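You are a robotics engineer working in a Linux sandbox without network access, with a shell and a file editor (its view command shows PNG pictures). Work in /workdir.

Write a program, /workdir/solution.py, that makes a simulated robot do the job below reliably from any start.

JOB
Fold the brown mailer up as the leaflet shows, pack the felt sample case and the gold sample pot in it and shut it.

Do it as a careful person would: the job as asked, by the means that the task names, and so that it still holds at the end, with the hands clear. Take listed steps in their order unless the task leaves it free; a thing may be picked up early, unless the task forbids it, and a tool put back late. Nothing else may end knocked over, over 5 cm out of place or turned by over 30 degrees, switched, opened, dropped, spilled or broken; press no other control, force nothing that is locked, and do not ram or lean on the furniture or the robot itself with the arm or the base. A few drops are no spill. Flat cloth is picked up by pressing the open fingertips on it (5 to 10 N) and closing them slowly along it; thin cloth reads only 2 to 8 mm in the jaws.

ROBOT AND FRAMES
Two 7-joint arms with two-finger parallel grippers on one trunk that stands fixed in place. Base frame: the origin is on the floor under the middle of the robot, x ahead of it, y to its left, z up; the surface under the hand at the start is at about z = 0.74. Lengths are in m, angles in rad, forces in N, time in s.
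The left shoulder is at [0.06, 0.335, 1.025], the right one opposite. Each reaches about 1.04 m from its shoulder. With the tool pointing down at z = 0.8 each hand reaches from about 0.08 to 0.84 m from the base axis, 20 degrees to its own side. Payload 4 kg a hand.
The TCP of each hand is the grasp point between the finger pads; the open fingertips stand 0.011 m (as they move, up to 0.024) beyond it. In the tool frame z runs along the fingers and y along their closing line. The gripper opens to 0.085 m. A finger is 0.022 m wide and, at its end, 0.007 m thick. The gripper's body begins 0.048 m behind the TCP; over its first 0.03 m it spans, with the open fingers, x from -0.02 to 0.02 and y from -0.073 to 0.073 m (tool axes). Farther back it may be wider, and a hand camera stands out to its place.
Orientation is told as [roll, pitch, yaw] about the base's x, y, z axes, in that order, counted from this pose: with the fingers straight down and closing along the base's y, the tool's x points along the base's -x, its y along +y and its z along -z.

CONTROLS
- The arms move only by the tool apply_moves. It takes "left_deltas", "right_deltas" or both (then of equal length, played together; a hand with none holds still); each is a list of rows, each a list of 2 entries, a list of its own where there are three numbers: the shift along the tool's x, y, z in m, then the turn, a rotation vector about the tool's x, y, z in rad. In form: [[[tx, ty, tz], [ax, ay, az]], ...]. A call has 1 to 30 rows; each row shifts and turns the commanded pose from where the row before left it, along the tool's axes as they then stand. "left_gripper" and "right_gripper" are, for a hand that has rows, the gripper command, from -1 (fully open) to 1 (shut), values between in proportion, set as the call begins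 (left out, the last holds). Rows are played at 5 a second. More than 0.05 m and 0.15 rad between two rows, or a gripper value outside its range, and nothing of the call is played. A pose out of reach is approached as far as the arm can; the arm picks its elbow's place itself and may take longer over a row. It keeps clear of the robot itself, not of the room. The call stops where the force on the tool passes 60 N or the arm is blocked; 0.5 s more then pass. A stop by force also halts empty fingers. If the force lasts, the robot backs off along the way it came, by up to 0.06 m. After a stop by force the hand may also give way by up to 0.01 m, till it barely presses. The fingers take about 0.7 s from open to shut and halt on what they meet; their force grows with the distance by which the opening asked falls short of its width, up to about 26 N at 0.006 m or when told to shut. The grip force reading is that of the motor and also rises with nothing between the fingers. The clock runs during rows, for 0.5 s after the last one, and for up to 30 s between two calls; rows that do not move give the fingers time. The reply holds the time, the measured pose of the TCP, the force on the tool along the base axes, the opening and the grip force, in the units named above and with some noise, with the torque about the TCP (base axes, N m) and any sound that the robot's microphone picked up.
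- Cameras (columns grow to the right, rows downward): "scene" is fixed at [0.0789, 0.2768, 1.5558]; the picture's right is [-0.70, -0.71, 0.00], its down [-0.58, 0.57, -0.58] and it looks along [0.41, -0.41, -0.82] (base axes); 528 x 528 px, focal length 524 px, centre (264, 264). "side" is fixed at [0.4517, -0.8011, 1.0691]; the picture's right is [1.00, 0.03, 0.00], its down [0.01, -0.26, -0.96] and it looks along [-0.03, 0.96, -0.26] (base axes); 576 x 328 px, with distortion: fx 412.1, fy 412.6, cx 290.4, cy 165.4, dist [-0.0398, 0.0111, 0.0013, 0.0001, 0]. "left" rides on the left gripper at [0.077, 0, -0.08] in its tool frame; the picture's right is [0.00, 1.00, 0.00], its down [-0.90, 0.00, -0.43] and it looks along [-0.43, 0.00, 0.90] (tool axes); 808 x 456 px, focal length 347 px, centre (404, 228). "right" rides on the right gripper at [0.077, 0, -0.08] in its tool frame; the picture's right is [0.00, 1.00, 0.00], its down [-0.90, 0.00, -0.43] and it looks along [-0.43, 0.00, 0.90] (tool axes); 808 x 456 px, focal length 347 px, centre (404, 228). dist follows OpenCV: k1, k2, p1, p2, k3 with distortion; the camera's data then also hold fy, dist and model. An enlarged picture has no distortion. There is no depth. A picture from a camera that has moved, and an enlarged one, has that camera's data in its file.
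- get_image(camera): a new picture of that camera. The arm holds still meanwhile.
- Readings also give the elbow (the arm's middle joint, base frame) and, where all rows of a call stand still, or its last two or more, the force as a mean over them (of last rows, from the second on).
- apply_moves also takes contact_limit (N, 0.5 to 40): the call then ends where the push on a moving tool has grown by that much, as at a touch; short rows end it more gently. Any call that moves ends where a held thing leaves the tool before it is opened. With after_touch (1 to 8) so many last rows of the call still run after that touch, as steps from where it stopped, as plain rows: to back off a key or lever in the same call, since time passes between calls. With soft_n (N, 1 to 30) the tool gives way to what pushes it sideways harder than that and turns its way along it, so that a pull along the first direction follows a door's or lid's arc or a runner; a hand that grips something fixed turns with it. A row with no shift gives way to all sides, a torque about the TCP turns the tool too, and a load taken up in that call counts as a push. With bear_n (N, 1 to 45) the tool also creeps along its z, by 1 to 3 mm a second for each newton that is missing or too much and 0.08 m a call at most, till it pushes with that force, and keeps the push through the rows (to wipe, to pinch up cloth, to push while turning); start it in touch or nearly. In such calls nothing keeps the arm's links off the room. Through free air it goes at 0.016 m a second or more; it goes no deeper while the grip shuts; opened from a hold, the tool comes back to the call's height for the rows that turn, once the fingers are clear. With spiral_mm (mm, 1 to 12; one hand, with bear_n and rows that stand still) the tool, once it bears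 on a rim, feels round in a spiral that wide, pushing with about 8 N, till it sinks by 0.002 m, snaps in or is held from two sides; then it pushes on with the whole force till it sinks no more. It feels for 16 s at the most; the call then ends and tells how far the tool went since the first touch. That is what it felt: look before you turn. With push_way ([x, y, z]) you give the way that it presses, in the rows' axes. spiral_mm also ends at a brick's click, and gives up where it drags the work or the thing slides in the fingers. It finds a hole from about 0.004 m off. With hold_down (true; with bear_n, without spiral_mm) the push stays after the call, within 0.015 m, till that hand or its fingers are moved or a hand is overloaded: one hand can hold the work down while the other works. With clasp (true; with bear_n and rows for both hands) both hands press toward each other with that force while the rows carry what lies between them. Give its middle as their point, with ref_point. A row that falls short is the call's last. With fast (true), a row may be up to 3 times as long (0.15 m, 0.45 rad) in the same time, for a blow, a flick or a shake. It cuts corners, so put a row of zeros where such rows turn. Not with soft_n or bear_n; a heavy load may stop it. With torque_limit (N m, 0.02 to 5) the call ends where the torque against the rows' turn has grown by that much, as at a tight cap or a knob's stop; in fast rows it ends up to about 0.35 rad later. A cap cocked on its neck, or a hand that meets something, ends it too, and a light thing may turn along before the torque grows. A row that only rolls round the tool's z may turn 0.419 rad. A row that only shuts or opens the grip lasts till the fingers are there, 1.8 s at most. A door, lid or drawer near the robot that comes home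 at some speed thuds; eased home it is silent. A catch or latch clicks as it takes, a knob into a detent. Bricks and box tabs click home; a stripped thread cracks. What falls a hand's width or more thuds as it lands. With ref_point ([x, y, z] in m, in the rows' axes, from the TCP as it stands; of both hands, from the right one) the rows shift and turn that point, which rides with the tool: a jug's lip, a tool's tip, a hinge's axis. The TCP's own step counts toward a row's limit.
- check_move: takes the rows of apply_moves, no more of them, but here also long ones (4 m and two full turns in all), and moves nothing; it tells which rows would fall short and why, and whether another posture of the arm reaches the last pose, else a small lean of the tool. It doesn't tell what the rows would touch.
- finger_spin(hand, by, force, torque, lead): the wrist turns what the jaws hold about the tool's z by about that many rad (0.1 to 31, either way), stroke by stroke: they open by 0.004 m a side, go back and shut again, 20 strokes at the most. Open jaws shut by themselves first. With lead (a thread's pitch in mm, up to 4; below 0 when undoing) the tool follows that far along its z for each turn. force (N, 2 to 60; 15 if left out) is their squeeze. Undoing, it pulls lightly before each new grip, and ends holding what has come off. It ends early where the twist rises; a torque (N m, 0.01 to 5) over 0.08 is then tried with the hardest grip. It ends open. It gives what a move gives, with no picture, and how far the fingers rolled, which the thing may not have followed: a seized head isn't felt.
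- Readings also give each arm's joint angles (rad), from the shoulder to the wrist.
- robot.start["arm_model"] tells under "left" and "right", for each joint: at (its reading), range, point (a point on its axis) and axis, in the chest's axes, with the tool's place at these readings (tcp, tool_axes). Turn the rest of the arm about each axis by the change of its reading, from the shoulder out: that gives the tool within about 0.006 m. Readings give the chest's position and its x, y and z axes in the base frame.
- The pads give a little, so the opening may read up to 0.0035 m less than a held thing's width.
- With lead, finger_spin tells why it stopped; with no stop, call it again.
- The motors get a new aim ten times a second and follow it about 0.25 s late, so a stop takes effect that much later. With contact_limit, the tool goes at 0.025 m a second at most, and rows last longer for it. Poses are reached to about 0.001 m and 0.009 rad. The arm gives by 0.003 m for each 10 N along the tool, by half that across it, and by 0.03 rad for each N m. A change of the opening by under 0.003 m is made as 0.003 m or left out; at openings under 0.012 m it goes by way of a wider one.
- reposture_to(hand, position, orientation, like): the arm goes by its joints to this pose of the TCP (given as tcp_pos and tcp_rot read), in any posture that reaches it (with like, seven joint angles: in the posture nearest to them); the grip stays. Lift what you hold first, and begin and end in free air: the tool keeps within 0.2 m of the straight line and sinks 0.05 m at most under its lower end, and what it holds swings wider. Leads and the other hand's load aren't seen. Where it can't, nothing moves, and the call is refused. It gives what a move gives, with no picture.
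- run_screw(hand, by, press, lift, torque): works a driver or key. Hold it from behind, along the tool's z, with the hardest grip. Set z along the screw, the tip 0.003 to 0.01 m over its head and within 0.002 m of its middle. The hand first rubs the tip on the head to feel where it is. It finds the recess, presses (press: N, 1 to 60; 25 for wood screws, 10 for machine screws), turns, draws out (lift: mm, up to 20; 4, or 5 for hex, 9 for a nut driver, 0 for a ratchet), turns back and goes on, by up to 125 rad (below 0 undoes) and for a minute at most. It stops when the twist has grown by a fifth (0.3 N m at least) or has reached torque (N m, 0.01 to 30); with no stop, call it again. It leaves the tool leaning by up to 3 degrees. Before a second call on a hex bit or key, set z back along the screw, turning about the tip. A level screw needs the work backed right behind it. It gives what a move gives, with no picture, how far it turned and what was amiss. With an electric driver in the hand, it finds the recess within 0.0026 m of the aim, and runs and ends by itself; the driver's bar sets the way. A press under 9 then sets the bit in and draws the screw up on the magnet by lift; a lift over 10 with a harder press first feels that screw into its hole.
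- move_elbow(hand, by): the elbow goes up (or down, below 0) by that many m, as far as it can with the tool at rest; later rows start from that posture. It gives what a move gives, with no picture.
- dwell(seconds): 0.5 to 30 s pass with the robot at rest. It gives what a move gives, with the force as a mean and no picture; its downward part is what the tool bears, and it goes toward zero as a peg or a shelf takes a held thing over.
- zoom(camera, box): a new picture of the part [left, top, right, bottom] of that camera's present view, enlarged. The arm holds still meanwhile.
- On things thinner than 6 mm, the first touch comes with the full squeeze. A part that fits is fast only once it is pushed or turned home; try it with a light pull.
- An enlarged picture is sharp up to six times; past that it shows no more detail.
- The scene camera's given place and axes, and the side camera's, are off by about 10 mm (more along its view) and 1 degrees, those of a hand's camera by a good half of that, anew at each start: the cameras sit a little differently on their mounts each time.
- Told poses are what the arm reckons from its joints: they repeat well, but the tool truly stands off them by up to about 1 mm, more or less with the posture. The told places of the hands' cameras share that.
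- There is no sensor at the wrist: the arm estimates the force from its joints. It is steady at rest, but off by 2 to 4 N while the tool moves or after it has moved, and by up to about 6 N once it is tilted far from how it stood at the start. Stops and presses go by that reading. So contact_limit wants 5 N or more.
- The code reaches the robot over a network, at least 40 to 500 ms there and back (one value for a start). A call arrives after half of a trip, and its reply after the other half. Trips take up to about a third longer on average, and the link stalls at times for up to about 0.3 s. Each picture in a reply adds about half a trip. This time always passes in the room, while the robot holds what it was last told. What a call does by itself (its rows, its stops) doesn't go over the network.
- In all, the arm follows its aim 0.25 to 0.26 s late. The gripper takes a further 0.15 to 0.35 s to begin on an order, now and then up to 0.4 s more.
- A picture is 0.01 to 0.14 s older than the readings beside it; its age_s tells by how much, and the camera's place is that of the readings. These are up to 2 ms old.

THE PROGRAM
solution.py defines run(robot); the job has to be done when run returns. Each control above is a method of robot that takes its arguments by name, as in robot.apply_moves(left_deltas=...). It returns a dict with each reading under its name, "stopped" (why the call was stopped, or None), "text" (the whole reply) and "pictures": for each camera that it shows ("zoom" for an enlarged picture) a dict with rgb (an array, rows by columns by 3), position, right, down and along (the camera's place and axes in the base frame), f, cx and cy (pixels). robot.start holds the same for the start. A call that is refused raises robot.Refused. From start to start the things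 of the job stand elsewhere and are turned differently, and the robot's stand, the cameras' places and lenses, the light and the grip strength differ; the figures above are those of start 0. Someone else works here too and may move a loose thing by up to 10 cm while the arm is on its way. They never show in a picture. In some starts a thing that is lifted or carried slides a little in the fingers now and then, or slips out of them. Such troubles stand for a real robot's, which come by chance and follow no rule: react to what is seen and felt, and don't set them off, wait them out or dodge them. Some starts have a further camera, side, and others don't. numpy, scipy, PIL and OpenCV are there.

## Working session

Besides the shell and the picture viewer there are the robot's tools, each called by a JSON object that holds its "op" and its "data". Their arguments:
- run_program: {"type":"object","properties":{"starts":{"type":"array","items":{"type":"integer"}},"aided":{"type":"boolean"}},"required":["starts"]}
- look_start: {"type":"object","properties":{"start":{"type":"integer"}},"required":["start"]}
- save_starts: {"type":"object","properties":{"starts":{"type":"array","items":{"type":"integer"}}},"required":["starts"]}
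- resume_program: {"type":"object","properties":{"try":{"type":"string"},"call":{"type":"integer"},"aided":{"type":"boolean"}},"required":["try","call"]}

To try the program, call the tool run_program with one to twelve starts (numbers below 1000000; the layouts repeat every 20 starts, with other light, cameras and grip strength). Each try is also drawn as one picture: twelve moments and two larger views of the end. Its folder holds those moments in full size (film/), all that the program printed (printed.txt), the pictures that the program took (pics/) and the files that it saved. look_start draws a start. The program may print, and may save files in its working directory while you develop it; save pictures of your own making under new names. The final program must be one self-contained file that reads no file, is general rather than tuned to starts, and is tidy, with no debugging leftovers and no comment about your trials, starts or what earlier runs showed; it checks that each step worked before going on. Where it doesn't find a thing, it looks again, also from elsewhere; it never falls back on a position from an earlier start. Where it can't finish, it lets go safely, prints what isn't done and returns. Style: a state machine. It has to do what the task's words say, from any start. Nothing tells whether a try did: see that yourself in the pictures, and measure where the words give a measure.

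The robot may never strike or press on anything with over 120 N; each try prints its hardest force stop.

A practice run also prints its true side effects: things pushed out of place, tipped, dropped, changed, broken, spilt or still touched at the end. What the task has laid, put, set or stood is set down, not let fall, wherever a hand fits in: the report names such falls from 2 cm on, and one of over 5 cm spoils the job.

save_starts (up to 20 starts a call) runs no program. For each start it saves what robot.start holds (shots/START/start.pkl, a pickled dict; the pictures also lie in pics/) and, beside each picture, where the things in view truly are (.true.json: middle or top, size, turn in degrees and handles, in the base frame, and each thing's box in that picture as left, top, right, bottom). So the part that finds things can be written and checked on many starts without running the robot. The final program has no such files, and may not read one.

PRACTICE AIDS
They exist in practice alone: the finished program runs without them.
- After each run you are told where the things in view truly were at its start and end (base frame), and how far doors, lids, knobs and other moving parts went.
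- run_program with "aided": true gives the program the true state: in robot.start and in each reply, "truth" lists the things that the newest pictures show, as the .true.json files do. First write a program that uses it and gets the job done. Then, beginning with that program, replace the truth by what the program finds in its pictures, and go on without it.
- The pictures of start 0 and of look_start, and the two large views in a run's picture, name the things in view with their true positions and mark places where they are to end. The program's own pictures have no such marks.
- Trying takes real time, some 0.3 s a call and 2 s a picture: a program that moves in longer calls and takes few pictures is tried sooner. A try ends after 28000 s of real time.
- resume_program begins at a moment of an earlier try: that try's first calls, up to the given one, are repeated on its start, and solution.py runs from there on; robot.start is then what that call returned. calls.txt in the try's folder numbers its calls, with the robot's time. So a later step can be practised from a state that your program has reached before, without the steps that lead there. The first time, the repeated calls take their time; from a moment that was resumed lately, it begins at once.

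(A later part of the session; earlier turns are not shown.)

{"op": "run_program", "data": {"starts": [201,202,204,206,207,208,216,217], "aided": true}}

```text
start 201: the program ran to its end; ended at 993 s after 503 calls; force stops 0; side effects: none; picture: runs/041_start201/film.png
truly, at the start (base frame, m): brown mailer middle [0.432, 0.022, 0.741], turned -53.0 degrees; felt sample case middle [0.64, 0.287, 0.748], turned 163.0 degrees; brown mailer inside top [0.435, 0.024, 0.743], turned -53.0 degrees; gold sample pot middle [0.531, -0.24, 0.748], turned -29.0 degrees; brown mailer right inner wall middle [0.545, -0.128, 0.741], turned to 0.0 degrees (shut 90.0, open 0.0); brown mailer right front ear middle [0.434, -0.121, 0.741], turned to -0.0 degrees (shut 90.0, open 0.0); brown mailer right wall top middle [0.526, -0.102, 0.741], turned to 0.0 degrees (shut 90.0, open 0.0); brown mailer left lid wing middle [0.506, 0.208, 0.741], turned to 0.0 degrees (shut 90.0, open 0.0); brown mailer right outer wall middle [0.506, -0.076, 0.741], turned to -0.0 degrees (shut 90.0, open 0.0); brown mailer left back ear middle [0.43, 0.165, 0.741], turned to 0.0 degrees (shut 90.0, open 0.0); brown mailer lid middle [0.568, 0.125, 0.741], turned to -0.0 degrees (shut 90.0, open 0.0); brown mailer tuck flap middle [0.632, 0.174, 0.741], turned to -0.0 degrees (shut 90.0, open 0.0); brown mailer right back ear middle [0.569, -0.018, 0.741], turned to 0.0 degrees (shut 90.0, open 0.0); brown mailer left wall top middle [0.338, 0.146, 0.741], turned to 0.0 degrees (shut 90.0, open 0.0); brown mailer left inner wall middle [0.318, 0.172, 0.741], turned to 0.0 degrees (shut 90.0, open 0.0); brown mailer left outer wall middle [0.358, 0.12, 0.741], turned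 to -0.0 degrees (shut 90.0, open 0.0)
truly, at the end (base frame, m): brown mailer middle [0.43, -0.057, 0.741], turned -90.0 degrees; brown mailer inside top [0.434, -0.057, 0.743], turned -90.0 degrees; gold sample pot middle [0.422, -0.095, 0.751], turned -3.0 degrees; brown mailer right wall top middle [0.43, -0.147, 0.801], turned to 89.6 degrees (shut 90.0, open 0.0); brown mailer left wall top middle [0.429, 0.033, 0.801], turned to 89.3 degrees (shut 90.0, open 0.0); brown mailer right lid wing middle [0.431, -0.138, 0.777], turned to 91.7 degrees (shut 90.0, open 0.0); brown mailer right outer wall middle [0.43, -0.151, 0.771], turned to 89.5 degrees (shut 90.0, open 0.0); brown mailer left lid wing middle [0.43, 0.024, 0.777], turned to 92.0 degrees (shut 90.0, open 0.0); brown mailer left outer wall middle [0.429, 0.037, 0.771], turned to 89.5 degrees (shut 90.0, open 0.0); brown mailer right inner wall middle [0.43, -0.143, 0.772], turned to 89.7 degrees (shut 90.0, open 0.0); brown mailer left inner wall middle [0.429, 0.029, 0.772], turned to 90.0 degrees (shut 90.0, open 0.0); brown mailer left front ear middle [0.397, 0.033, 0.77], turned to 89.5 degrees (shut 90.0, open 0.0); brown mailer right front ear middle [0.398, -0.147, 0.77], turned to 89.5 degrees (shut 90.0, open 0.0); brown mailer right back ear middle [0.462, -0.147, 0.769], turned to 89.5 degrees (shut 90.0, open 0.0); brown mailer lid middle [0.431, -0.057, 0.799], turned to 91.5 degrees (shut 90.0, open 0.0); brown mailer back wall middle [0.486, -0.057, 0.771], turned to 90.5 degrees (shut 90.0, open 0.0)
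truly, parts that move: brown mailer right inner wall turns from 90 (shut) to 0 (open) degrees: 0 at the start, -13 to 111.2 on the way, 89.7 at the end; brown mailer right front ear turns from 90 (shut) to 0 (open) degrees: -0 at the start, -78.9 to 139 on the way, 89.5 at the end; brown mailer right wall top turns from 90 (shut) to 0 (open) degrees: 0 at the start, -3.4 to 94.9 on the way, 89.6 at the end; brown mailer left lid wing turns from 90 (shut) to 0 (open) degrees: 0 at the start, -1 to 172 on the way, 92 at the end; brown mailer right outer wall turns from 90 (shut) to 0 (open) degrees: -0 at the start, -0.1 to 91.2 on the way, 89.5 at the end; brown mailer left back ear turns from 90 (shut) to 0 (open) degrees: 0 at the start, -74.8 to 132.6 on the way, 89.5 at the end; brown mailer lid turns from 90 (shut) to 0 (open) degrees: -0 at the start, -24.7 to 91.5 on the way, 91.5 at the end; brown mailer tuck flap turns from 90 (shut) to 0 (open) degrees: -0 at the start, -28.1 to 115.5 on the way, 88 at the end
Done: the mailer is folded, packed and shut.

start 202: the program ran to its end; ended at 1048 s after 445 calls; force stops 0; side effects: none; picture: runs/041_start202/film.png
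truly, at the start (base frame, m): brown mailer middle [0.383, 0.05, 0.741], turned -116.0 degrees; felt sample case middle [0.542, 0.289, 0.748], turned 125.0 degrees; brown mailer inside top [0.387, 0.048, 0.743], turned -116.0 degrees; gold sample pot middle [0.633, -0.182, 0.748], turned 118.0 degrees; brown mailer right lid wing middle [0.493, -0.117, 0.741], turned to 0.0 degrees (shut 90.0, open 0.0); brown mailer right back ear middle [0.41, -0.09, 0.741], turned to 0.0 degrees (shut 90.0, open 0.0); brown mailer left inner wall middle [0.465, 0.22, 0.741], turned to 0.0 degrees (shut 90.0, open 0.0); brown mailer tuck flap middle [0.61, -0.059, 0.741], turned to -0.0 degrees (shut 90.0, open 0.0); brown mailer lid middle [0.537, -0.024, 0.741], turned to -0.0 degrees (shut 90.0, open 0.0); brown mailer left wall top middle [0.451, 0.191, 0.741], turned to 0.0 degrees (shut 90.0, open 0.0); brown mailer left outer wall middle [0.436, 0.161, 0.741], turned to -0.0 degrees (shut 90.0, open 0.0); brown mailer left back ear middle [0.509, 0.117, 0.741], turned to 0.0 degrees (shut 90.0, open 0.0); brown mailer back wall middle [0.461, 0.013, 0.741], turned to -0.0 degrees (shut 90.0, open 0.0); brown mailer right wall top middle [0.316, -0.09, 0.741], turned to 0.0 degrees (shut 90.0, open 0.0); brown mailer right inner wall middle [0.302, -0.12, 0.741], turned to 0.0 degrees (shut 90.0, open 0.0); brown mailer left front ear middle [0.357, 0.19, 0.741], turned to -0.0 degrees (shut 90.0, open 0.0)
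truly, at the end (base frame, m): brown mailer middle [0.282, -0.14, 0.804], turned -70.0 degrees; felt sample case middle [0.542, 0.289, 0.748], turned 125.0 degrees; brown mailer inside top [0.284, -0.139, 0.8], turned -70.0 degrees; gold sample pot middle [0.415, -0.339, 0.748], turned 118.0 degrees; brown mailer right front ear middle [0.339, -0.222, 0.837], turned to 80.2 degrees (shut 90.0, open 0.0); brown mailer right inner wall middle [0.376, -0.217, 0.806], turned to 69.7 degrees (shut 90.0, open 0.0); brown mailer right wall top middle [0.373, -0.247, 0.802], turned to 39.1 degrees (shut 90.0, open 0.0); brown mailer front wall middle [0.301, -0.138, 0.868], turned to 82.5 degrees (shut 90.0, open 0.0); brown mailer right outer wall middle [0.342, -0.238, 0.799], turned to 49.5 degrees (shut 90.0, open 0.0); brown mailer right back ear middle [0.349, -0.213, 0.766], turned to 78.8 degrees (shut 90.0, open 0.0); brown mailer left front ear middle [0.258, -0.039, 0.891], turned to -41.9 degrees (shut 90.0, open 0.0); brown mailer right lid wing middle [0.433, -0.19, 0.743], turned to 1.6 degrees (shut 90.0, open 0.0); brown mailer left inner wall middle [0.218, 0.037, 0.817], turned to 0.3 degrees (shut 90.0, open 0.0); brown mailer left lid wing middle [0.361, 0.004, 0.757], turned to 0.1 degrees (shut 90.0, open 0.0); brown mailer left wall top middle [0.229, 0.006, 0.815], turned to 0.5 degrees (shut 90.0, open 0.0); brown mailer lid middle [0.396, -0.093, 0.75], turned to 0.9 degrees (shut 90.0, open 0.0)
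truly, parts that move: brown mailer right lid wing turns from 90 (shut) to 0 (open) degrees: 0 at the start, 0 to 1.6 on the way, 1.6 at the end; brown mailer right back ear turns from 90 (shut) to 0 (open) degrees: 0 at the start, -68.7 to 128.2 on the way, 78.8 at the end; brown mailer left inner wall turns from 90 (shut) to 0 (open) degrees: 0 at the start, 0 to 1.1 on the way, 0.3 at the end; brown mailer tuck flap turns from 90 (shut) to 0 (open) degrees: -0 at the start, -28.5 to 77.2 on the way, 3.5 at the end; brown mailer lid turns from 90 (shut) to 0 (open) degrees: -0 at the start, -0 to 7.3 on the way, 0.9 at the end; brown mailer left wall top turns from 90 (shut) to 0 (open) degrees: 0 at the start, -0.6 to 0.6 on the way, 0.5 at the end; brown mailer left outer wall turns from 90 (shut) to 0 (open) degrees: -0 at the start, -2.2 to 1.9 on the way, 0.6 at the end; brown mailer left back ear turns from 90 (shut) to 0 (open) degrees: 0 at the start, -68.7 to 0.2 on the way, -18.6 at the end
Trouble at 'loosen the front wall': the front wall does not come off the table
Trouble at 'roll the right wall in': the tabs did not click
Trouble at 'raise the front wall': the mailer is not in sight
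Trouble at 'raise the front wall': the mailer is not in sight
Trouble at 'raise the front wall': the mailer is not in sight
Trouble at 'raise the front wall': the mailer is not in sight
Not done: raise the front wall, fold the right ears in, roll the right wall in, fold the left ears in, roll the left wall in, pack the felt sample case, pack the gold sample pot, stand the lid up, fold the wings in, bend the tuck flap, shut the lid.

start 204: the program ran to its end; ended at 821 s after 503 calls; force stops 0; side effects: none; picture: runs/041_start204/film.png
truly, at the start (base frame, m): brown mailer middle [0.415, -0.025, 0.741], turned -116.0 degrees; felt sample case middle [0.686, 0.257, 0.748], turned 133.0 degrees; brown mailer inside top [0.419, -0.026, 0.743], turned -116.0 degrees; gold sample pot middle [0.534, -0.29, 0.748], turned 17.0 degrees; brown mailer left wall top middle [0.483, 0.116, 0.741], turned to 0.0 degrees (shut 90.0, open 0.0); brown mailer left outer wall middle [0.469, 0.086, 0.741], turned to -0.0 degrees (shut 90.0, open 0.0); brown mailer left front ear middle [0.389, 0.115, 0.741], turned to -0.0 degrees (shut 90.0, open 0.0); brown mailer left inner wall middle [0.497, 0.145, 0.741], turned to 0.0 degrees (shut 90.0, open 0.0); brown mailer right lid wing middle [0.525, -0.192, 0.741], turned to 0.0 degrees (shut 90.0, open 0.0); brown mailer left back ear middle [0.541, 0.042, 0.741], turned to 0.0 degrees (shut 90.0, open 0.0); brown mailer right back ear middle [0.442, -0.165, 0.741], turned to 0.0 degrees (shut 90.0, open 0.0); brown mailer front wall middle [0.338, 0.012, 0.741], turned to 0.0 degrees (shut 90.0, open 0.0); brown mailer back wall middle [0.493, -0.062, 0.741], turned to -0.0 degrees (shut 90.0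, open 0.0); brown mailer right wall top middle [0.348, -0.165, 0.741], turned to 0.0 degrees (shut 90.0, open 0.0); brown mailer right inner wall middle [0.334, -0.194, 0.741], turned to 0.0 degrees (shut 90.0, open 0.0); brown mailer right outer wall middle [0.362, -0.136, 0.741], turned to -0.0 degrees (shut 90.0, open 0.0)
truly, at the end (base frame, m): brown mailer middle [0.454, -0.058, 0.741], turned -88.0 degrees; gold sample pot middle [0.456, -0.097, 0.751], turned 58.0 degrees; brown mailer left wall top middle [0.451, 0.032, 0.8], turned to 90.5 degrees (shut 90.0, open 0.0); brown mailer right wall top middle [0.457, -0.149, 0.801], turned to 88.5 degrees (shut 90.0, open 0.0); brown mailer left outer wall middle [0.45, 0.035, 0.771], turned to 89.5 degrees (shut 90.0, open 0.0); brown mailer left lid wing middle [0.451, 0.022, 0.777], turned to 93.2 degrees (shut 90.0, open 0.0); brown mailer right outer wall middle [0.458, -0.152, 0.771], turned to 89.5 degrees (shut 90.0, open 0.0); brown mailer right lid wing middle [0.457, -0.14, 0.776], turned to 90.6 degrees (shut 90.0, open 0.0); brown mailer left inner wall middle [0.451, 0.028, 0.771], turned to 88.8 degrees (shut 90.0, open 0.0); brown mailer right inner wall middle [0.457, -0.145, 0.772], turned to 90.8 degrees (shut 90.0, open 0.0); brown mailer left front ear middle [0.419, 0.03, 0.77], turned to 89.5 degrees (shut 90.0, open 0.0); brown mailer right front ear middle [0.425, -0.15, 0.77], turned to 89.5 degrees (shut 90.0, open 0.0); brown mailer right back ear middle [0.488, -0.147, 0.769], turned to 89.5 degrees (shut 90.0, open 0.0); brown mailer lid middle [0.454, -0.058, 0.798], turned to 91.1 degrees (shut 90.0, open 0.0); brown mailer back wall middle [0.51, -0.056, 0.771], turned to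 91.3 degrees (shut 90.0, open 0.0); brown mailer front wall middle [0.397, -0.061, 0.771], turned to 89.1 degrees (shut 90.0, open 0.0)
truly, parts that move: brown mailer left wall top turns from 90 (shut) to 0 (open) degrees: 0 at the start, -3.5 to 99 on the way, 90.5 at the end; brown mailer left outer wall turns from 90 (shut) to 0 (open) degrees: -0 at the start, -0.1 to 90.5 on the way, 89.5 at the end; brown mailer left front ear turns from 90 (shut) to 0 (open) degrees: -0 at the start, -78.2 to 151.8 on the way, 89.5 at the end; brown mailer left inner wall turns from 90 (shut) to 0 (open) degrees: 0 at the start, -13.5 to 110.4 on the way, 88.8 at the end; brown mailer right lid wing turns from 90 (shut) to 0 (open) degrees: 0 at the start, 0 to 172 on the way, 90.6 at the end; brown mailer left back ear turns from 90 (shut) to 0 (open) degrees: 0 at the start, -75.2 to 132.7 on the way, 89.5 at the end; brown mailer right back ear turns from 90 (shut) to 0 (open) degrees: 0 at the start, -75.2 to 131.3 on the way, 89.5 at the end; brown mailer front wall turns from 90 (shut) to 0 (open) degrees: 0 at the start, 0 to 161 on the way, 89.1 at the end
Trouble at 'fold the wings in': the left elbow gets too far out
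Trouble in letting go: the left elbow gets too far out
Trouble in letting go: the left elbow gets too far out
Done: the mailer is folded, packed and shut.

start 206: the program ran to its end; ended at 944 s after 535 calls; force stops 0; side effects: none; picture: runs/041_start206/film.png
truly, at the start (base frame, m): brown mailer middle [0.371, -0.069, 0.741], turned -55.0 degrees; felt sample case middle [0.435, 0.228, 0.748], turned -68.0 degrees; brown mailer inside top [0.374, -0.067, 0.743], turned -55.0 degrees; gold sample pot middle [0.605, -0.263, 0.748], turned -4.0 degrees; brown mailer left lid wing middle [0.453, 0.113, 0.741], turned to 0.0 degrees (shut 90.0, open 0.0); brown mailer left back ear middle [0.375, 0.073, 0.741], turned to 0.0 degrees (shut 90.0, open 0.0); brown mailer lid middle [0.511, 0.027, 0.741], turned to -0.0 degrees (shut 90.0, open 0.0); brown mailer right inner wall middle [0.478, -0.224, 0.741], turned to 0.0 degrees (shut 90.0, open 0.0); brown mailer right wall top middle [0.459, -0.198, 0.741], turned to 0.0 degrees (shut 90.0, open 0.0); brown mailer tuck flap middle [0.578, 0.073, 0.741], turned to -0.0 degrees (shut 90.0, open 0.0); brown mailer back wall middle [0.442, -0.02, 0.741], turned to -0.0 degrees (shut 90.0, open 0.0); brown mailer right outer wall middle [0.441, -0.171, 0.741], turned to -0.0 degrees (shut 90.0, open 0.0); brown mailer right front ear middle [0.366, -0.212, 0.741], turned to -0.0 degrees (shut 90.0, open 0.0); brown mailer left outer wall middle [0.301, 0.032, 0.741], turned to -0.0 degrees (shut 90.0, open 0.0); brown mailer left wall top middle [0.282, 0.059, 0.741], turned to 0.0 degrees (shut 90.0, open 0.0); brown mailer left inner wall middle [0.264, 0.085, 0.741], turned to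 0.0 degrees (shut 90.0, open 0.0)
truly, at the end (base frame, m): brown mailer middle [0.441, -0.053, 0.741], turned -89.0 degrees; felt sample case middle [0.443, -0.025, 0.751], turned -159.0 degrees; brown mailer inside top [0.445, -0.053, 0.743], turned -89.0 degrees; gold sample pot middle [0.443, -0.089, 0.751], turned 42.0 degrees; brown mailer left wall top middle [0.439, 0.038, 0.801], turned to 86.6 degrees (shut 90.0, open 0.0); brown mailer right wall top middle [0.443, -0.143, 0.801], turned to 88.8 degrees (shut 90.0, open 0.0); brown mailer left outer wall middle [0.439, 0.041, 0.771], turned to 89.5 degrees (shut 90.0, open 0.0); brown mailer left lid wing middle [0.44, 0.028, 0.777], turned to 93.7 degrees (shut 90.0, open 0.0); brown mailer right outer wall middle [0.443, -0.146, 0.771], turned to 89.5 degrees (shut 90.0, open 0.0); brown mailer right lid wing middle [0.443, -0.132, 0.777], turned to 95.8 degrees (shut 90.0, open 0.0); brown mailer left inner wall middle [0.439, 0.034, 0.772], turned to 92.7 degrees (shut 90.0, open 0.0); brown mailer right inner wall middle [0.443, -0.139, 0.772], turned to 90.5 degrees (shut 90.0, open 0.0); brown mailer left back ear middle [0.47, 0.038, 0.769], turned to 89.5 degrees (shut 90.0, open 0.0); brown mailer left front ear middle [0.407, 0.037, 0.77], turned to 89.5 degrees (shut 90.0, open 0.0); brown mailer right front ear middle [0.411, -0.143, 0.77], turned to 89.5 degrees (shut 90.0, open 0.0); brown mailer right back ear middle [0.474, -0.142, 0.769], turned to 89.5 degrees (shut 90.0, open 0.0)
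truly, parts that move: brown mailer left lid wing turns from 90 (shut) to 0 (open) degrees: 0 at the start, -1.5 to 172 on the way, 93.7 at the end; brown mailer left back ear turns from 90 (shut) to 0 (open) degrees: 0 at the start, -77.5 to 133.3 on the way, 89.5 at the end; brown mailer lid turns from 90 (shut) to 0 (open) degrees: -0 at the start, -24 to 91.2 on the way, 91.2 at the end; brown mailer right inner wall turns from 90 (shut) to 0 (open) degrees: 0 at the start, -14.4 to 111.3 on the way, 90.5 at the end; brown mailer right wall top turns from 90 (shut) to 0 (open) degrees: 0 at the start, -3.4 to 94.9 on the way, 88.8 at the end; brown mailer tuck flap turns from 90 (shut) to 0 (open) degrees: -0 at the start, -28.3 to 114.9 on the way, 88.3 at the end; brown mailer back wall turns from 90 (shut) to 0 (open) degrees: -0 at the start, -0 to 163 on the way, 91.2 at the end; brown mailer right outer wall turns from 90 (shut) to 0 (open) degrees: -0 at the start, -0.1 to 90.5 on the way, 89.5 at the end
Trouble at 'make room': the gold sample pot is not in the fingers
Trouble at 'fold the wings in': a wing did not stay
Done: the mailer is folded, packed and shut.

start 207: the program ran to its end; ended at 1021 s after 601 calls; force stops 0; side effects: none; picture: runs/041_start207/film.png
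truly, at the start (base frame, m): brown mailer middle [0.355, -0.041, 0.741], turned -76.0 degrees; felt sample case middle [0.427, 0.255, 0.748], turned 10.0 degrees; brown mailer inside top [0.359, -0.04, 0.743], turned -76.0 degrees; gold sample pot middle [0.643, -0.227, 0.748], turned -121.0 degrees; brown mailer right inner wall middle [0.399, -0.224, 0.741], turned to 0.0 degrees (shut 90.0, open 0.0); brown mailer right back ear middle [0.464, -0.133, 0.741], turned to 0.0 degrees (shut 90.0, open 0.0); brown mailer right wall top middle [0.392, -0.193, 0.741], turned to 0.0 degrees (shut 90.0, open 0.0); brown mailer right outer wall middle [0.384, -0.161, 0.741], turned to -0.0 degrees (shut 90.0, open 0.0); brown mailer right lid wing middle [0.546, -0.102, 0.741], turned to 0.0 degrees (shut 90.0, open 0.0); brown mailer left lid wing middle [0.497, 0.1, 0.741], turned to 0.0 degrees (shut 90.0, open 0.0); brown mailer left back ear middle [0.41, 0.09, 0.741], turned to 0.0 degrees (shut 90.0, open 0.0); brown mailer right front ear middle [0.3, -0.173, 0.741], turned to -0.0 degrees (shut 90.0, open 0.0); brown mailer back wall middle [0.439, -0.021, 0.741], turned to -0.0 degrees (shut 90.0, open 0.0); brown mailer lid middle [0.521, -0.001, 0.741], turned to -0.0 degrees (shut 90.0, open 0.0); brown mailer tuck flap middle [0.599, 0.018, 0.741], turned to -0.0 degrees (shut 90.0, open 0.0); brown mailer left inner wall middle [0.311, 0.142, 0.741], turned to 0.0 degrees (shut 90.0, open 0.0)
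truly, at the end (base frame, m): brown mailer middle [0.462, -0.063, 0.741], turned -77.0 degrees; felt sample case middle [0.427, 0.255, 0.748], turned 10.0 degrees; brown mailer inside top [0.466, -0.062, 0.743], turned -77.0 degrees; gold sample pot middle [0.64, -0.3, 0.748], turned -121.0 degrees; brown mailer tuck flap middle [0.514, -0.051, 0.936], turned to 3.0 degrees (shut 90.0, open 0.0); brown mailer left lid wing middle [0.493, 0.051, 0.856], turned to -1.3 degrees (shut 90.0, open 0.0); brown mailer right lid wing middle [0.539, -0.152, 0.856], turned to 0.8 degrees (shut 90.0, open 0.0); brown mailer right wall top middle [0.482, -0.151, 0.801], turned to 89.6 degrees (shut 90.0, open 0.0); brown mailer left inner wall middle [0.428, 0.083, 0.78], turned to 18.8 degrees (shut 90.0, open 0.0); brown mailer lid middle [0.516, -0.05, 0.855], turned to -0.8 degrees (shut 90.0, open 0.0); brown mailer right front ear middle [0.451, -0.158, 0.77], turned to 89.5 degrees (shut 90.0, open 0.0); brown mailer right outer wall middle [0.483, -0.154, 0.771], turned to 89.5 degrees (shut 90.0, open 0.0); brown mailer right inner wall middle [0.481, -0.147, 0.772], turned to 89.7 degrees (shut 90.0, open 0.0); brown mailer left back ear middle [0.473, 0.046, 0.769], turned to 57.8 degrees (shut 90.0, open 0.0); brown mailer right back ear middle [0.513, -0.144, 0.769], turned to 89.5 degrees (shut 90.0, open 0.0); brown mailer left front ear middle [0.409, 0.022, 0.77], turned to 78.5 degrees (shut 90.0, open 0.0)
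truly, parts that move: brown mailer right inner wall turns from 90 (shut) to 0 (open) degrees: 0 at the start, -13.9 to 116.1 on the way, 89.7 at the end; brown mailer right back ear turns from 90 (shut) to 0 (open) degrees: 0 at the start, -71.5 to 130.6 on the way, 89.5 at the end; brown mailer right wall top turns from 90 (shut) to 0 (open) degrees: 0 at the start, -3.4 to 95.1 on the way, 89.6 at the end; brown mailer right outer wall turns from 90 (shut) to 0 (open) degrees: -0 at the start, -0.1 to 92.1 on the way, 89.5 at the end; brown mailer right lid wing turns from 90 (shut) to 0 (open) degrees: 0 at the start, 0 to 1.4 on the way, 0.8 at the end; brown mailer left lid wing turns from 90 (shut) to 0 (open) degrees: 0 at the start, -1.5 to 1.1 on the way, -1.3 at the end; brown mailer left back ear turns from 90 (shut) to 0 (open) degrees: 0 at the start, -71.5 to 97.7 on the way, 57.8 at the end; brown mailer right front ear turns from 90 (shut) to 0 (open) degrees: -0 at the start, -78.9 to 138.9 on the way, 89.5 at the end
Trouble at 'fold the left ears in': stopped in row 15 (left hand): the arm was blocked; the commanded pose is now the measured one
Trouble in letting go: stopped in row 2 (left hand): the arm was blocked (upper arm on something outside); the commanded pose is now the measured one
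Trouble at 'roll the left wall in': the tabs did not click
Trouble at 'roll the left wall in': the tabs did not click
Trouble at 'roll the left wall in': the tabs did not click
Trouble at 'roll the left wall in': the tabs did not click
Not done: roll the left wall in, pack the felt sample case, pack the gold sample pot, stand the lid up, fold the wings in, bend the tuck flap, shut the lid.

start 208: the program ran to its end; ended at 794 s after 506 calls; force stops 0; side effects: none; picture: runs/041_start208/film.png
truly, at the start (base frame, m): brown mailer middle [0.408, -0.025, 0.741], turned -69.0 degrees; felt sample case middle [0.363, 0.251, 0.748], turned -87.0 degrees; brown mailer inside top [0.412, -0.023, 0.743], turned -69.0 degrees; gold sample pot middle [0.288, -0.275, 0.748], turned 13.0 degrees; brown mailer right inner wall middle [0.475, -0.201, 0.741], turned to 0.0 degrees (shut 90.0, open 0.0); brown mailer right wall top middle [0.464, -0.17, 0.741], turned to 0.0 degrees (shut 90.0, open 0.0); brown mailer right outer wall middle [0.452, -0.14, 0.741], turned to -0.0 degrees (shut 90.0, open 0.0); brown mailer left lid wing middle [0.531, 0.133, 0.741], turned to 0.0 degrees (shut 90.0, open 0.0); brown mailer right back ear middle [0.528, -0.102, 0.741], turned to 0.0 degrees (shut 90.0, open 0.0); brown mailer left back ear middle [0.446, 0.113, 0.741], turned to 0.0 degrees (shut 90.0, open 0.0); brown mailer right front ear middle [0.37, -0.162, 0.741], turned to -0.0 degrees (shut 90.0, open 0.0); brown mailer left inner wall middle [0.341, 0.151, 0.741], turned to 0.0 degrees (shut 90.0, open 0.0); brown mailer left wall top middle [0.352, 0.121, 0.741], turned to 0.0 degrees (shut 90.0, open 0.0); brown mailer right lid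 wing middle [0.605, -0.061, 0.741], turned to 0.0 degrees (shut 90.0, open 0.0); brown mailer left outer wall middle [0.364, 0.09, 0.741], turned to -0.0 degrees (shut 90.0, open 0.0); brown mailer lid middle [0.567, 0.036, 0.741], turned to -0.0 degrees (shut 90.0, open 0.0)
truly, at the end (base frame, m): brown mailer middle [0.428, -0.057, 0.741], turned -90.0 degrees; felt sample case middle [0.431, -0.029, 0.751], turned -162.0 degrees; brown mailer inside top [0.432, -0.057, 0.743], turned -90.0 degrees; gold sample pot middle [0.431, -0.095, 0.751], turned 50.0 degrees; brown mailer right wall top middle [0.428, -0.147, 0.801], turned to 86.8 degrees (shut 90.0, open 0.0); brown mailer left wall top middle [0.429, 0.033, 0.801], turned to 86.4 degrees (shut 90.0, open 0.0); brown mailer right lid wing middle [0.428, -0.139, 0.776], turned to 90.3 degrees (shut 90.0, open 0.0); brown mailer right outer wall middle [0.428, -0.15, 0.771], turned to 89.5 degrees (shut 90.0, open 0.0); brown mailer left outer wall middle [0.429, 0.037, 0.771], turned to 89.5 degrees (shut 90.0, open 0.0); brown mailer left lid wing middle [0.43, 0.025, 0.777], turned to 90.5 degrees (shut 90.0, open 0.0); brown mailer right inner wall middle [0.428, -0.143, 0.772], turned to 92.5 degrees (shut 90.0, open 0.0); brown mailer left inner wall middle [0.429, 0.029, 0.772], turned to 92.8 degrees (shut 90.0, open 0.0); brown mailer right front ear middle [0.396, -0.147, 0.77], turned to 89.5 degrees (shut 90.0, open 0.0); brown mailer right back ear middle [0.459, -0.147, 0.769], turned to 89.5 degrees (shut 90.0, open 0.0); brown mailer left front ear middle [0.397, 0.033, 0.77], turned to 89.5 degrees (shut 90.0, open 0.0); brown mailer lid middle [0.429, -0.057, 0.798], turned to 91.5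 degrees (shut 90.0, open 0.0)
truly, parts that move: brown mailer right inner wall turns from 90 (shut) to 0 (open) degrees: 0 at the start, -14.9 to 116.4 on the way, 92.5 at the end; brown mailer right wall top turns from 90 (shut) to 0 (open) degrees: 0 at the start, -3.4 to 95 on the way, 86.8 at the end; brown mailer right outer wall turns from 90 (shut) to 0 (open) degrees: -0 at the start, -0.1 to 91.5 on the way, 89.5 at the end; brown mailer left lid wing turns from 90 (shut) to 0 (open) degrees: 0 at the start, -1.4 to 172 on the way, 90.5 at the end; brown mailer right back ear turns from 90 (shut) to 0 (open) degrees: 0 at the start, -64 to 130.8 on the way, 89.5 at the end; brown mailer left back ear turns from 90 (shut) to 0 (open) degrees: 0 at the start, -64 to 132.5 on the way, 89.5 at the end; brown mailer right front ear turns from 90 (shut) to 0 (open) degrees: -0 at the start, -78.8 to 139.9 on the way, 89.5 at the end; brown mailer left inner wall turns from 90 (shut) to 0 (open) degrees: 0 at the start, -12.5 to 110.3 on the way, 92.8 at the end
Done: the mailer is folded, packed and shut.

start 216: the program ran to its end; ended at 941 s after 615 calls; force stops 0; side effects: none; picture: runs/041_start216/film.png
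truly, at the start (base frame, m): brown mailer middle [0.357, -0.049, 0.741], turned -80.0 degrees; felt sample case middle [0.481, 0.205, 0.748], turned -21.0 degrees; brown mailer inside top [0.361, -0.048, 0.743], turned -80.0 degrees; gold sample pot middle [0.504, -0.346, 0.748], turned 149.0 degrees; brown mailer left lid wing middle [0.508, 0.082, 0.741], turned to 0.0 degrees (shut 90.0, open 0.0); brown mailer left back ear middle [0.421, 0.078, 0.741], turned to 0.0 degrees (shut 90.0, open 0.0); brown mailer lid middle [0.525, -0.021, 0.741], turned to -0.0 degrees (shut 90.0, open 0.0); brown mailer tuck flap middle [0.604, -0.007, 0.741], turned to -0.0 degrees (shut 90.0, open 0.0); brown mailer back wall middle [0.442, -0.035, 0.741], turned to -0.0 degrees (shut 90.0, open 0.0); brown mailer left outer wall middle [0.336, 0.072, 0.741], turned to -0.0 degrees (shut 90.0, open 0.0); brown mailer left wall top middle [0.331, 0.105, 0.741], turned to 0.0 degrees (shut 90.0, open 0.0); brown mailer left inner wall middle [0.326, 0.137, 0.741], turned to 0.0 degrees (shut 90.0, open 0.0); brown mailer right inner wall middle [0.388, -0.234, 0.741], turned to 0.0 degrees (shut 90.0, open 0.0); brown mailer right lid wing middle [0.543, -0.123, 0.741], turned to 0.0 degrees (shut 90.0, open 0.0); brown mailer right wall top middle [0.383, -0.203, 0.741], turned to 0.0 degrees (shut 90.0, open 0.0); brown mailer right back ear middle [0.459, -0.148, 0.741], turned to 0.0 degrees (shut 90.0, open 0.0)
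truly, at the end (base frame, m): brown mailer middle [0.46, -0.052, 0.741], turned -89.0 degrees; felt sample case middle [0.461, -0.022, 0.751], turned -160.0 degrees; brown mailer inside top [0.464, -0.052, 0.743], turned -89.0 degrees; gold sample pot middle [0.462, -0.088, 0.751], turned -172.0 degrees; brown mailer left wall top middle [0.459, 0.039, 0.801], turned to 86.7 degrees (shut 90.0, open 0.0); brown mailer right wall top middle [0.462, -0.142, 0.801], turned to 78.3 degrees (shut 90.0, open 0.0); brown mailer left lid wing middle [0.459, 0.029, 0.777], turned to 92.2 degrees (shut 90.0, open 0.0); brown mailer left outer wall middle [0.459, 0.042, 0.771], turned to 89.5 degrees (shut 90.0, open 0.0); brown mailer right outer wall middle [0.462, -0.145, 0.771], turned to 89.6 degrees (shut 90.0, open 0.0); brown mailer right lid wing middle [0.462, -0.131, 0.777], turned to 97.8 degrees (shut 90.0, open 0.0); brown mailer right inner wall middle [0.462, -0.138, 0.773], turned to 100.8 degrees (shut 90.0, open 0.0); brown mailer left inner wall middle [0.459, 0.035, 0.772], turned to 92.6 degrees (shut 90.0, open 0.0); brown mailer left back ear middle [0.49, 0.039, 0.769], turned to 89.5 degrees (shut 90.0, open 0.0); brown mailer right front ear middle [0.43, -0.142, 0.77], turned to 89.5 degrees (shut 90.0, open 0.0); brown mailer right back ear middle [0.493, -0.141, 0.769], turned to 89.5 degrees (shut 90.0, open 0.0); brown mailer left front ear middle [0.427, 0.038, 0.77], turned to 89.5 degrees (shut 90.0, open 0.0)
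truly, parts that move: brown mailer left lid wing turns from 90 (shut) to 0 (open) degrees: 0 at the start, -1.2 to 172 on the way, 92.2 at the end; brown mailer left back ear turns from 90 (shut) to 0 (open) degrees: 0 at the start, -61.1 to 132.4 on the way, 89.5 at the end; brown mailer lid turns from 90 (shut) to 0 (open) degrees: -0 at the start, -24.2 to 90.8 on the way, 90.8 at the end; brown mailer tuck flap turns from 90 (shut) to 0 (open) degrees: -0 at the start, -27.4 to 116.2 on the way, 88.7 at the end; brown mailer back wall turns from 90 (shut) to 0 (open) degrees: -0 at the start, -0 to 159.5 on the way, 91.3 at the end; brown mailer left outer wall turns from 90 (shut) to 0 (open) degrees: -0 at the start, -0.1 to 90.4 on the way, 89.5 at the end; brown mailer left wall top turns from 90 (shut) to 0 (open) degrees: 0 at the start, -3.7 to 98 on the way, 86.7 at the end; brown mailer left inner wall turns from 90 (shut) to 0 (open) degrees: 0 at the start, -13.9 to 108.6 on the way, 92.6 at the end
Trouble at 'loosen the front wall': the front wall does not come off the table
Trouble at 'pack the felt sample case': the felt sample case is not in the fingers
Trouble at 'fold the wings in': a wing did not stay
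Trouble at 'fold the wings in': a wing did not stay
Done: the mailer is folded, packed and shut.

start 217: the program ran to its end; ended at 1122 s after 608 calls; force stops 0; side effects: none; picture: runs/041_start217/film.png
truly, at the start (base frame, m): brown mailer middle [0.455, -0.051, 0.741], turned -60.0 degrees; felt sample case middle [0.433, 0.269, 0.748], turned -105.0 degrees; brown mailer inside top [0.459, -0.049, 0.743], turned -60.0 degrees; gold sample pot middle [0.542, -0.315, 0.748], turned 82.0 degrees; brown mailer right wall top middle [0.533, -0.186, 0.741], turned to 0.0 degrees (shut 90.0, open 0.0); brown mailer right inner wall middle [0.55, -0.214, 0.741], turned to 0.0 degrees (shut 90.0, open 0.0); brown mailer right outer wall middle [0.517, -0.157, 0.741], turned to -0.0 degrees (shut 90.0, open 0.0); brown mailer left lid wing middle [0.552, 0.125, 0.741], turned to 0.0 degrees (shut 90.0, open 0.0); brown mailer right front ear middle [0.44, -0.193, 0.741], turned to -0.0 degrees (shut 90.0, open 0.0); brown mailer left back ear middle [0.471, 0.091, 0.741], turned to 0.0 degrees (shut 90.0, open 0.0); brown mailer right back ear middle [0.586, -0.108, 0.741], turned to 0.0 degrees (shut 90.0, open 0.0); brown mailer left inner wall middle [0.361, 0.112, 0.741], turned to 0.0 degrees (shut 90.0, open 0.0); brown mailer left wall top middle [0.377, 0.084, 0.741], turned to 0.0 degrees (shut 90.0, open 0.0); brown mailer front wall middle [0.381, -0.094, 0.741], turned to 0.0 degrees (shut 90.0, open 0.0); brown mailer left outer wall middle [0.394, 0.056, 0.741], turned to -0.0 degrees (shut 90.0, open 0.0); brown mailer lid middle [0.603, 0.034, 0.741], turned to -0.0 degrees (shut 90.0, open 0.0)
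truly, at the end (base frame, m): brown mailer middle [0.427, -0.054, 0.741], turned -94.0 degrees; felt sample case middle [0.428, -0.024, 0.751], turned -165.0 degrees; brown mailer inside top [0.431, -0.055, 0.743], turned -94.0 degrees; gold sample pot middle [0.422, -0.093, 0.751], turned 116.0 degrees; brown mailer right wall top middle [0.421, -0.144, 0.801], turned to 85.3 degrees (shut 90.0, open 0.0); brown mailer left wall top middle [0.433, 0.036, 0.801], turned to 86.8 degrees (shut 90.0, open 0.0); brown mailer right outer wall middle [0.421, -0.148, 0.771], turned to 89.5 degrees (shut 90.0, open 0.0); brown mailer right lid wing middle [0.423, -0.133, 0.777], turned to 97.6 degrees (shut 90.0, open 0.0); brown mailer left outer wall middle [0.433, 0.039, 0.771], turned to 89.5 degrees (shut 90.0, open 0.0); brown mailer right inner wall middle [0.422, -0.141, 0.772], turned to 94.0 degrees (shut 90.0, open 0.0); brown mailer left lid wing middle [0.433, 0.025, 0.777], turned to 96.1 degrees (shut 90.0, open 0.0); brown mailer left inner wall middle [0.433, 0.032, 0.772], turned to 92.4 degrees (shut 90.0, open 0.0); brown mailer right front ear middle [0.39, -0.142, 0.77], turned to 89.5 degrees (shut 90.0, open 0.0); brown mailer right back ear middle [0.452, -0.146, 0.769], turned to 89.5 degrees (shut 90.0, open 0.0); brown mailer lid middle [0.428, -0.054, 0.798], turned to 91.2 degrees (shut 90.0, open 0.0); brown mailer back wall middle [0.483, -0.058, 0.771], turned to 91.2 degrees (shut 90.0, open 0.0)
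truly, parts that move: brown mailer right wall top turns from 90 (shut) to 0 (open) degrees: 0 at the start, -3.4 to 95 on the way, 85.3 at the end; brown mailer right inner wall turns from 90 (shut) to 0 (open) degrees: 0 at the start, -14.3 to 116.8 on the way, 94 at the end; brown mailer right outer wall turns from 90 (shut) to 0 (open) degrees: -0 at the start, -0.1 to 91.4 on the way, 89.5 at the end; brown mailer left lid wing turns from 90 (shut) to 0 (open) degrees: 0 at the start, -1.1 to 172 on the way, 96.1 at the end; brown mailer right front ear turns from 90 (shut) to 0 (open) degrees: -0 at the start, -78.8 to 142.1 on the way, 89.5 at the end; brown mailer left back ear turns from 90 (shut) to 0 (open) degrees: 0 at the start, -68.7 to 132.3 on the way, 89.5 at the end; brown mailer right back ear turns from 90 (shut) to 0 (open) degrees: 0 at the start, -68.7 to 127.5 on the way, 89.5 at the end; brown mailer left inner wall turns from 90 (shut) to 0 (open) degrees: 0 at the start, -12.4 to 109.6 on the way, 92.4 at the end
Trouble at 'pack the felt sample case': the felt sample case is not in the fingers
Trouble at 'shut the lid': the lid did not stay shut
Trouble at 'fold the wings in': a wing did not stay
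Done: the mailer is folded, packed and shut.
```

```bash
cd /workdir; /tmp/sm runs/041_start20{1,4,6,8} runs/041_start21{6,7}
```

```text
== runs/041_start201
 >8:rtop93 rin86 >10:ltop92 >14:rwing92 lwing92 >15:lid-8 tuck45 >bent:lid50 tuck114 >16:rtop90 ltop89 #503 t990 Emax 373
== runs/041_start204
 >8:rtop93 rin86 >10:ltop94
  TROUBLE the left elbow gets too far out
  trouble    #434 t701 [459 -60] -88.0 0 rwing91 rtop90 rin91 lwing98 ltop92 lin88 L[1,-2,2]w0 R[-1,0,0]w10 E444 q6 [-0.2 -0.2]
 >14:rwing91 lwing93 >15:lid-8 tuck45 >bent:lid50 tuck116 >16:rtop88 ltop90 #503 t819 Emax 461
== runs/041_start206
  TROUBLE the gold sample pot is not in the fingers
  trouble    #26 t44 [371 -69] -55.0 0  L[-2,2,3]w85 R[0,0,0]w0 E218 q6 [1.3 1.1]
 >8:rtop93 rin86 >10:ltop88
  TROUBLE a wing did not stay
  trouble    #459 t799 [443 -56] -89.0 0 rwing91 rtop89 rin90 lwing94 ltop87 lin92 L[-2,1,0]w85 R[0,0,1]w85 E324 q6 [ 0.8 -0.3]
 >14:rwing96 lwing94 >15:lid-8 tuck45 >bent:lid51 tuck115
  see #534 True 1 [ 0.1 -0.3  0. ] n502 e0.8 b0.000 d0.2 1.2s rwing(65,96)
 >16:rtop89 ltop87 #535 t941 Emax 359
== runs/041_start208
 >8:rtop94 rin86 >10:ltop88 >14:rwing90 lwing91 >15:lid-7 tuck44 >bent:lid50 tuck116 >16:rtop87 ltop86 #506 t792 Emax 375
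== runs/041_start216
  TROUBLE the front wall does not come off the table
  trouble    #85 t113 [371 -58] -88.0 0  L[-6,5,40]w86 R[-1,2,1]w85 E130 q6 [0.5 0.4]
 >8:rtop81 rin98 >10:ltop89
  TROUBLE the felt sample case is not in the fingers
  trouble    #413 t627 [464 -57] -89.0 0 rtop81 rin98 ltop89 lin90 L[0,0,-2]w0 R[-1,0,0]w0 E206 q6 [0.4 0.5]
  TROUBLE a wing did not stay
  trouble    #519 t781 [468 -55] -89.0 0 rwing90 rtop78 rin101 lwing92 ltop88 lin91 L[-1,-2,-1]w85 R[-1,1,0]w85 E307 q6 [ 0.9 -0.2]
  see #541 True 1 [ 0.1  0.8 -0.1] n320 e0.9 b0.003 d0.2 1.0s rwing(62,95)
  TROUBLE a wing did not stay
  trouble    #542 t818 [469 -55] -89.0 0 rwing95 rtop78 rin101 lwing92 ltop87 lin92 L[-1,0,-2]w85 R[-1,0,0]w85 E240 q6 [0.1 1.1]
  see #548 True 1 [ 0.   1.1 -0.1] n319 e1.0 b0.002 d0.2 1.0s rwing(63,95)
 >14:rwing98 lwing92 >15:lid-8 tuck46 >bent:lid49 tuck115
  see #614 True 1 [ 0.5  1.7 -0.1] n480 e0.7 b0.000 d0.2 1.4s rwing(64,98)
 >16:rtop78 ltop87 #615 t939 Emax 373
== runs/041_start217
 >8:rtop93 rin86 >10:ltop90
  TROUBLE the felt sample case is not in the fingers
  trouble    #335 t626 [455 -59] -89.0 0 tuck4 rtop86 rin93 ltop90 L[-1,2,-1]w0 R[-2,0,0]w0 E327 q6 [-0.3  0.3]
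 >14:rwing91 lwing92 >15:lid-7 tuck44 >bent:lid51 tuck116
  TROUBLE the lid did not stay shut
  trouble    #489 t896 [432 -56] -92.0 0 rwing91 rtop84 rin95 lwing92 ltop88 lin92 L[0,-1,-1]w85 R[-1,1,0]w85 E298 q6 [1.  0.6]
  TROUBLE a wing did not stay
  trouble    #552 t1015 [435 -55] -93.0 0 lid-4 tuck54 rwing95 rtop85 rin94 lwing96 ltop87 lin92 L[0,1,-2]w85 R[-1,1,0]w85 E319 q6 [0.8 1. ]
 >14:rwing98 lwing96 >15:lid-4 tuck54 >bent:lid48 tuck115 >16:rtop85 ltop87 #608 t1119 Emax 384
```

```bash
cd /workdir; cat runs/041_start202/log.txt | bash /tmp/lg | awk '/^(2|3|4|5|6|7) |TROUBLE|trouble|plan|raised|regrip|bent|opened|pushed|left  |roll|shut|pinched|lifted|#[ 0-9]*[a-z]/' | grep -v "see #" | head -48 | cut -c1-175
```

```text
  # 3 move_e l E 342 [-0.   0.3 -0.4  1.4  0.1  1.4  2.8]
  # 16 repost l E 318 [ 0.4  0.1  0.2  1.9 -0.3  0.9 -0. ]
0 d the things #21 t22 [383  50] -116.0 0  L[1,0,1]w85 R[-1,0,-1]w85 E342 q6 [0.9 0.8]
    plan [ 384.   49. -116.] [370. -55. -90.] [460. -55. -90.] [array([-0.8, -3.4, -0.6, -0.2, -0.5, -0.1]), array([ 3.1, -3.9, -4.3,  0.2, -0.1,  0.6])]
  picked   #28 t48 [383  50] -116.0 0  L[2,-1,0]w85 R[-2,0,-1]w44 E259 q6 [1.3 1.1]
1 make room #37 t63 [383  50] -116.0 0  L[1,1,1]w85 R[0,-1,-2]w76 E337 q6 [1.1 0.6]
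2 re the blank #64 t100 [366 -57] -89.0 0  L[-2,0,0]w85 R[0,0,0]w85 E314 q6 [0.4 0.3]
  lifted   #76 t123 [366 -58] -89.0 0  L[-7,8,40]w86 R[0,1,0]w85 E262 q6 [0.5 0.2]
  lifted   #86 t140 [367 -58] -89.0 0  L[-7,7,42]w86 R[-1,0,0]w85 E126 q6 [0.5 0.2]
TROUBLE the front wall does not come off the table
trouble    #94 t146 [367 -58] -89.0 0  L[-7,7,42]w86 R[0,0,0]w85 E126 q6 [0.5 0.4]
2 re the blank #119 t181 [350 -54] -89.0 0  L[-1,-1,-2]w85 R[-1,1,-1]w85 E324 q6 [0.4 0.2]
  lifted   #131 t204 [353 -56] -89.0 0 front63 L[-4,6,42]w86 R[-6,1,1]w86 E267 q6 [0.5 0.2]
3 e front wall #136 t208 [353 -57] -89.0 0 front29 L[-5,7,42]w86 R[0,0,0]w85 E123 q6 [0.5 0.4]
  lifted   #142 t221 [353 -56] -89.0 0 front29 tuck60 L[-4,5,42]w86 R[8,-1,8]w86 E123 q6 [0.5 1. ]
  pinched  #146 t227 [353 -56] -89.0 0 front29 tuck77 L[-5,6,42]w86 R[1,1,3]w3 E123 q6 [0.5 1.1]
  swung    #153 t243 [352 -56] -89.0 1 front29 back126 lid7 tuck-28 lout-2 L[-1,1,32]w51 R[0,3,3]w3 E221 q6 [0.3 0.7]
  behind   #160 t260 [352 -56] -89.0 0 front29 back58 tuck4 L[-1,1,31]w51 R[-1,0,0]w0 E221 q6 [0.3 1.2]
  creased  #165 t269 [351 -56] -89.0 0 front29 back162 rbe-69 lbe-69 L[-1,0,30]w51 R[8,-7,38]w0 E220 q6 [0.3 0.8]
4 he back wall #170 t274 [351 -56] -89.0 0 rbe-35 lbe-35 L[-1,1,32]w51 R[1,1,-2]w0 E221 q6 [0.3 0.8]
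5 e work place #201 t320 [456 -54] -90.0 0 rbe-35 lbe-35 L[-1,-1,-1]w85 R[0,0,0]w85 E264 q6 [0.3 0.2]
  behind   #213 t344 [457 -54] -90.0 0 front28 back83 rbe-35 lbe-35 L[-6,7,33]w0 R[1,0,0]w0 E286 q6 [0. 0.]
  creased  #220 t355 [459 -55] -89.0 0 front161 back83 rfe-79 rbe-35 lfe-79 lbe-35 L[-4,5,30]w0 R[3,0,24]w0 E172 q6 [0.  0.1]
6 e front wall #226 t364 [459 -55] -89.0 0 front93 back83 rbe-35 lfe-43 lbe-35 L[-4,5,31]w0 R[-1,2,-1]w85 E171 q6 [0.  0.3]
  ear      #236 t384 [459 -55] -89.0 0 front93 back80 rfe-43 rbe128 lfe-43 lbe-35 L[-6,8,32]w0 R[1,2,-1]w0 E261 q6 [ 0.2 -0.5]
  # 239 repost r E 251 [-1.   0.2 -1.2  2.4  0.3  0.3 -2. ]
  ear      #241 t406 [459 -56] -89.0 0 front83 back80 rfe139 rbe64 lfe-43 lbe-35 L[-5,7,32]w0 R[1,0,0]w0 E251 q6 [ 0.5 -0.5]
  # 244 repost r E 251 [-0.4  0.1 -0.5  2.4 -0.3  0.3  0.2]
7 ight ears in #247 t422 [460 -57] -89.0 0 front83 back80 rfe70 rbe64 lfe-43 lbe-35 L[-4,6,32]w0 R[1,2,0]w0 E251 q6 [ 0.5 -0.4]
  lifted   #252 t435 [460 -57] -89.0 0 front83 back80 rfe70 rbe64 rin62 lfe-43 lbe-35 L[-3,6,31]w0 R[-2,-11,16]w86 E250 q6 [0.5 0.4]
  pinched  #256 t441 [460 -57] -89.0 0 front83 back80 rfe70 rbe64 rout9 rtop12 rin68 lfe-43 lbe-35 L[-3,5,30]w0 R[0,3,0]w3 E250 q6 [0.5 0.4]
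  raised   #258 t446 [460 -60] -89.0 0 front83 back81 rtop-3 rin-13 lfe-42 lbe-31 L[-3,2,31]w0 R[3,0,-11]w3 E251 q6 [0.5 0.3]
  regrip   #262 t452 [461 -60] -89.0 0 front83 back80 rin-5 lfe-42 lbe-31 L[-2,2,32]w0 R[0,-4,2]w3 E250 q6 [0.5 0.3]
  bent     #263 t455 [461 -60] -89.0 0 front83 back80 rfe70 rbe64 rout20 rtop76 rin6 lfe-42 lbe-31 L[-2,2,32]w0 R[-1,-6,4]w3 E250 q6 [0.5 0.5]
  opened   #264 t458 [461 -60] -89.0 0 front83 back80 rfe70 rbe64 rout23 rtop54 rin16 lfe-42 lbe-31 L[-2,2,32]w0 R[0,1,0]w24 E250 q6 [0.5 0.5]
  pushed   #265 t460 [461 -60] -89.0 0 front82 back79 rfe83 rbe82 rout63 rtop41 rin10 lfe-42 lbe-31 L[-2,2,32]w0 R[0,0,-1]w24 E250 q6 [0.5 0.5]
  left     #266 t462 [461 -60] -89.0 0 front82 back79 rfe78 rbe75 rtop39 rin9 lfe-42 lbe-31 L[-2,2,32]w0 R[1,2,-3]w24 E250 q6 [0.5 0.7]
  outside  #267 t464 [461 -60] -89.0 0 front82 back79 rfe77 rbe75 rtop39 rin9 lfe-42 lbe-31 L[-2,2,32]w0 R[0,1,0]w48 E250 q6 [0.5 0.9]
  roll     #268 t466 [461 -60] -89.0 0 front82 back79 rfe77 rbe75 rout44 rtop39 rin9 lfe-42 lbe-31 L[-2,1,31]w0 R[0,2,0]w48 E250 q6 [0.5 0.7]
  roll     #271 t471 [461 -60] -89.0 0 front82 back79 rout83 rtop59 rin21 lfe-42 lbe-31 L[-2,2,32]w0 R[0,-1,0]w48 E250 q6 [0.5 0.3]
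  roll     #274 t476 [461 -60] -89.0 0 front82 back80 rfe96 rbe96 rtop67 rin67 lfe-42 lbe-31 L[-2,2,32]w0 R[1,-3,3]w36 E250 q6 [ 0.5 -0.4]
  shut     #279 t483 [461 -60] -89.0 0 front82 back82 rtop65 rin115 lfe-42 lbe-31 L[-2,2,32]w0 R[0,-3,-5]w9 E250 q6 [ 0.5 -0.6]
  press    #286 t493 [460 -61] -89.0 1 front82 back82 tuck4 rtop70 rin102 lbe-31 L[-2,5,19]w0 R[2,-2,-1]w15 E268 q6 [-0.4 -0.5]
  press    #289 t498 [462 -61] -90.0 3 front83 back82 tuck4 rtop70 rin109 lbe-31 L[-4,6,26]w0 R[2,-3,-2]w14 E247 q6 [-0.5 -0.5]
  press    #292 t503 [478 -66] -99.0 0 front83 back83 tuck4 rtop69 rin109 lbe-31 L[1,4,4]w0 R[0,-2,0]w15 E246 q6 [-0.5 -0.5]
  press    #295 t508 [469 -65] -93.0 0 front83 back83 tuck4 rtop67 rin113 lbe-31 L[-7,15,35]w0 R[3,-4,-2]w14 E217 q6 [-0.6 -0.6]
  press    #298 t512 [469 -66] -93.0 0 front83 back83 tuck4 rtop66 rin114 lbe-31 L[-7,15,37]w0 R[3,-5,0]w15 E217 q6 [-0.6 -0.6]
  press    #301 t516 [469 -66] -93.0 0 front83 back83 tuck4 rtop65 rin114 lbe-31 L[-8,16,38]w0 R[4,-4,-2]w15 E217 q6 [-0.6 -0.6]
```

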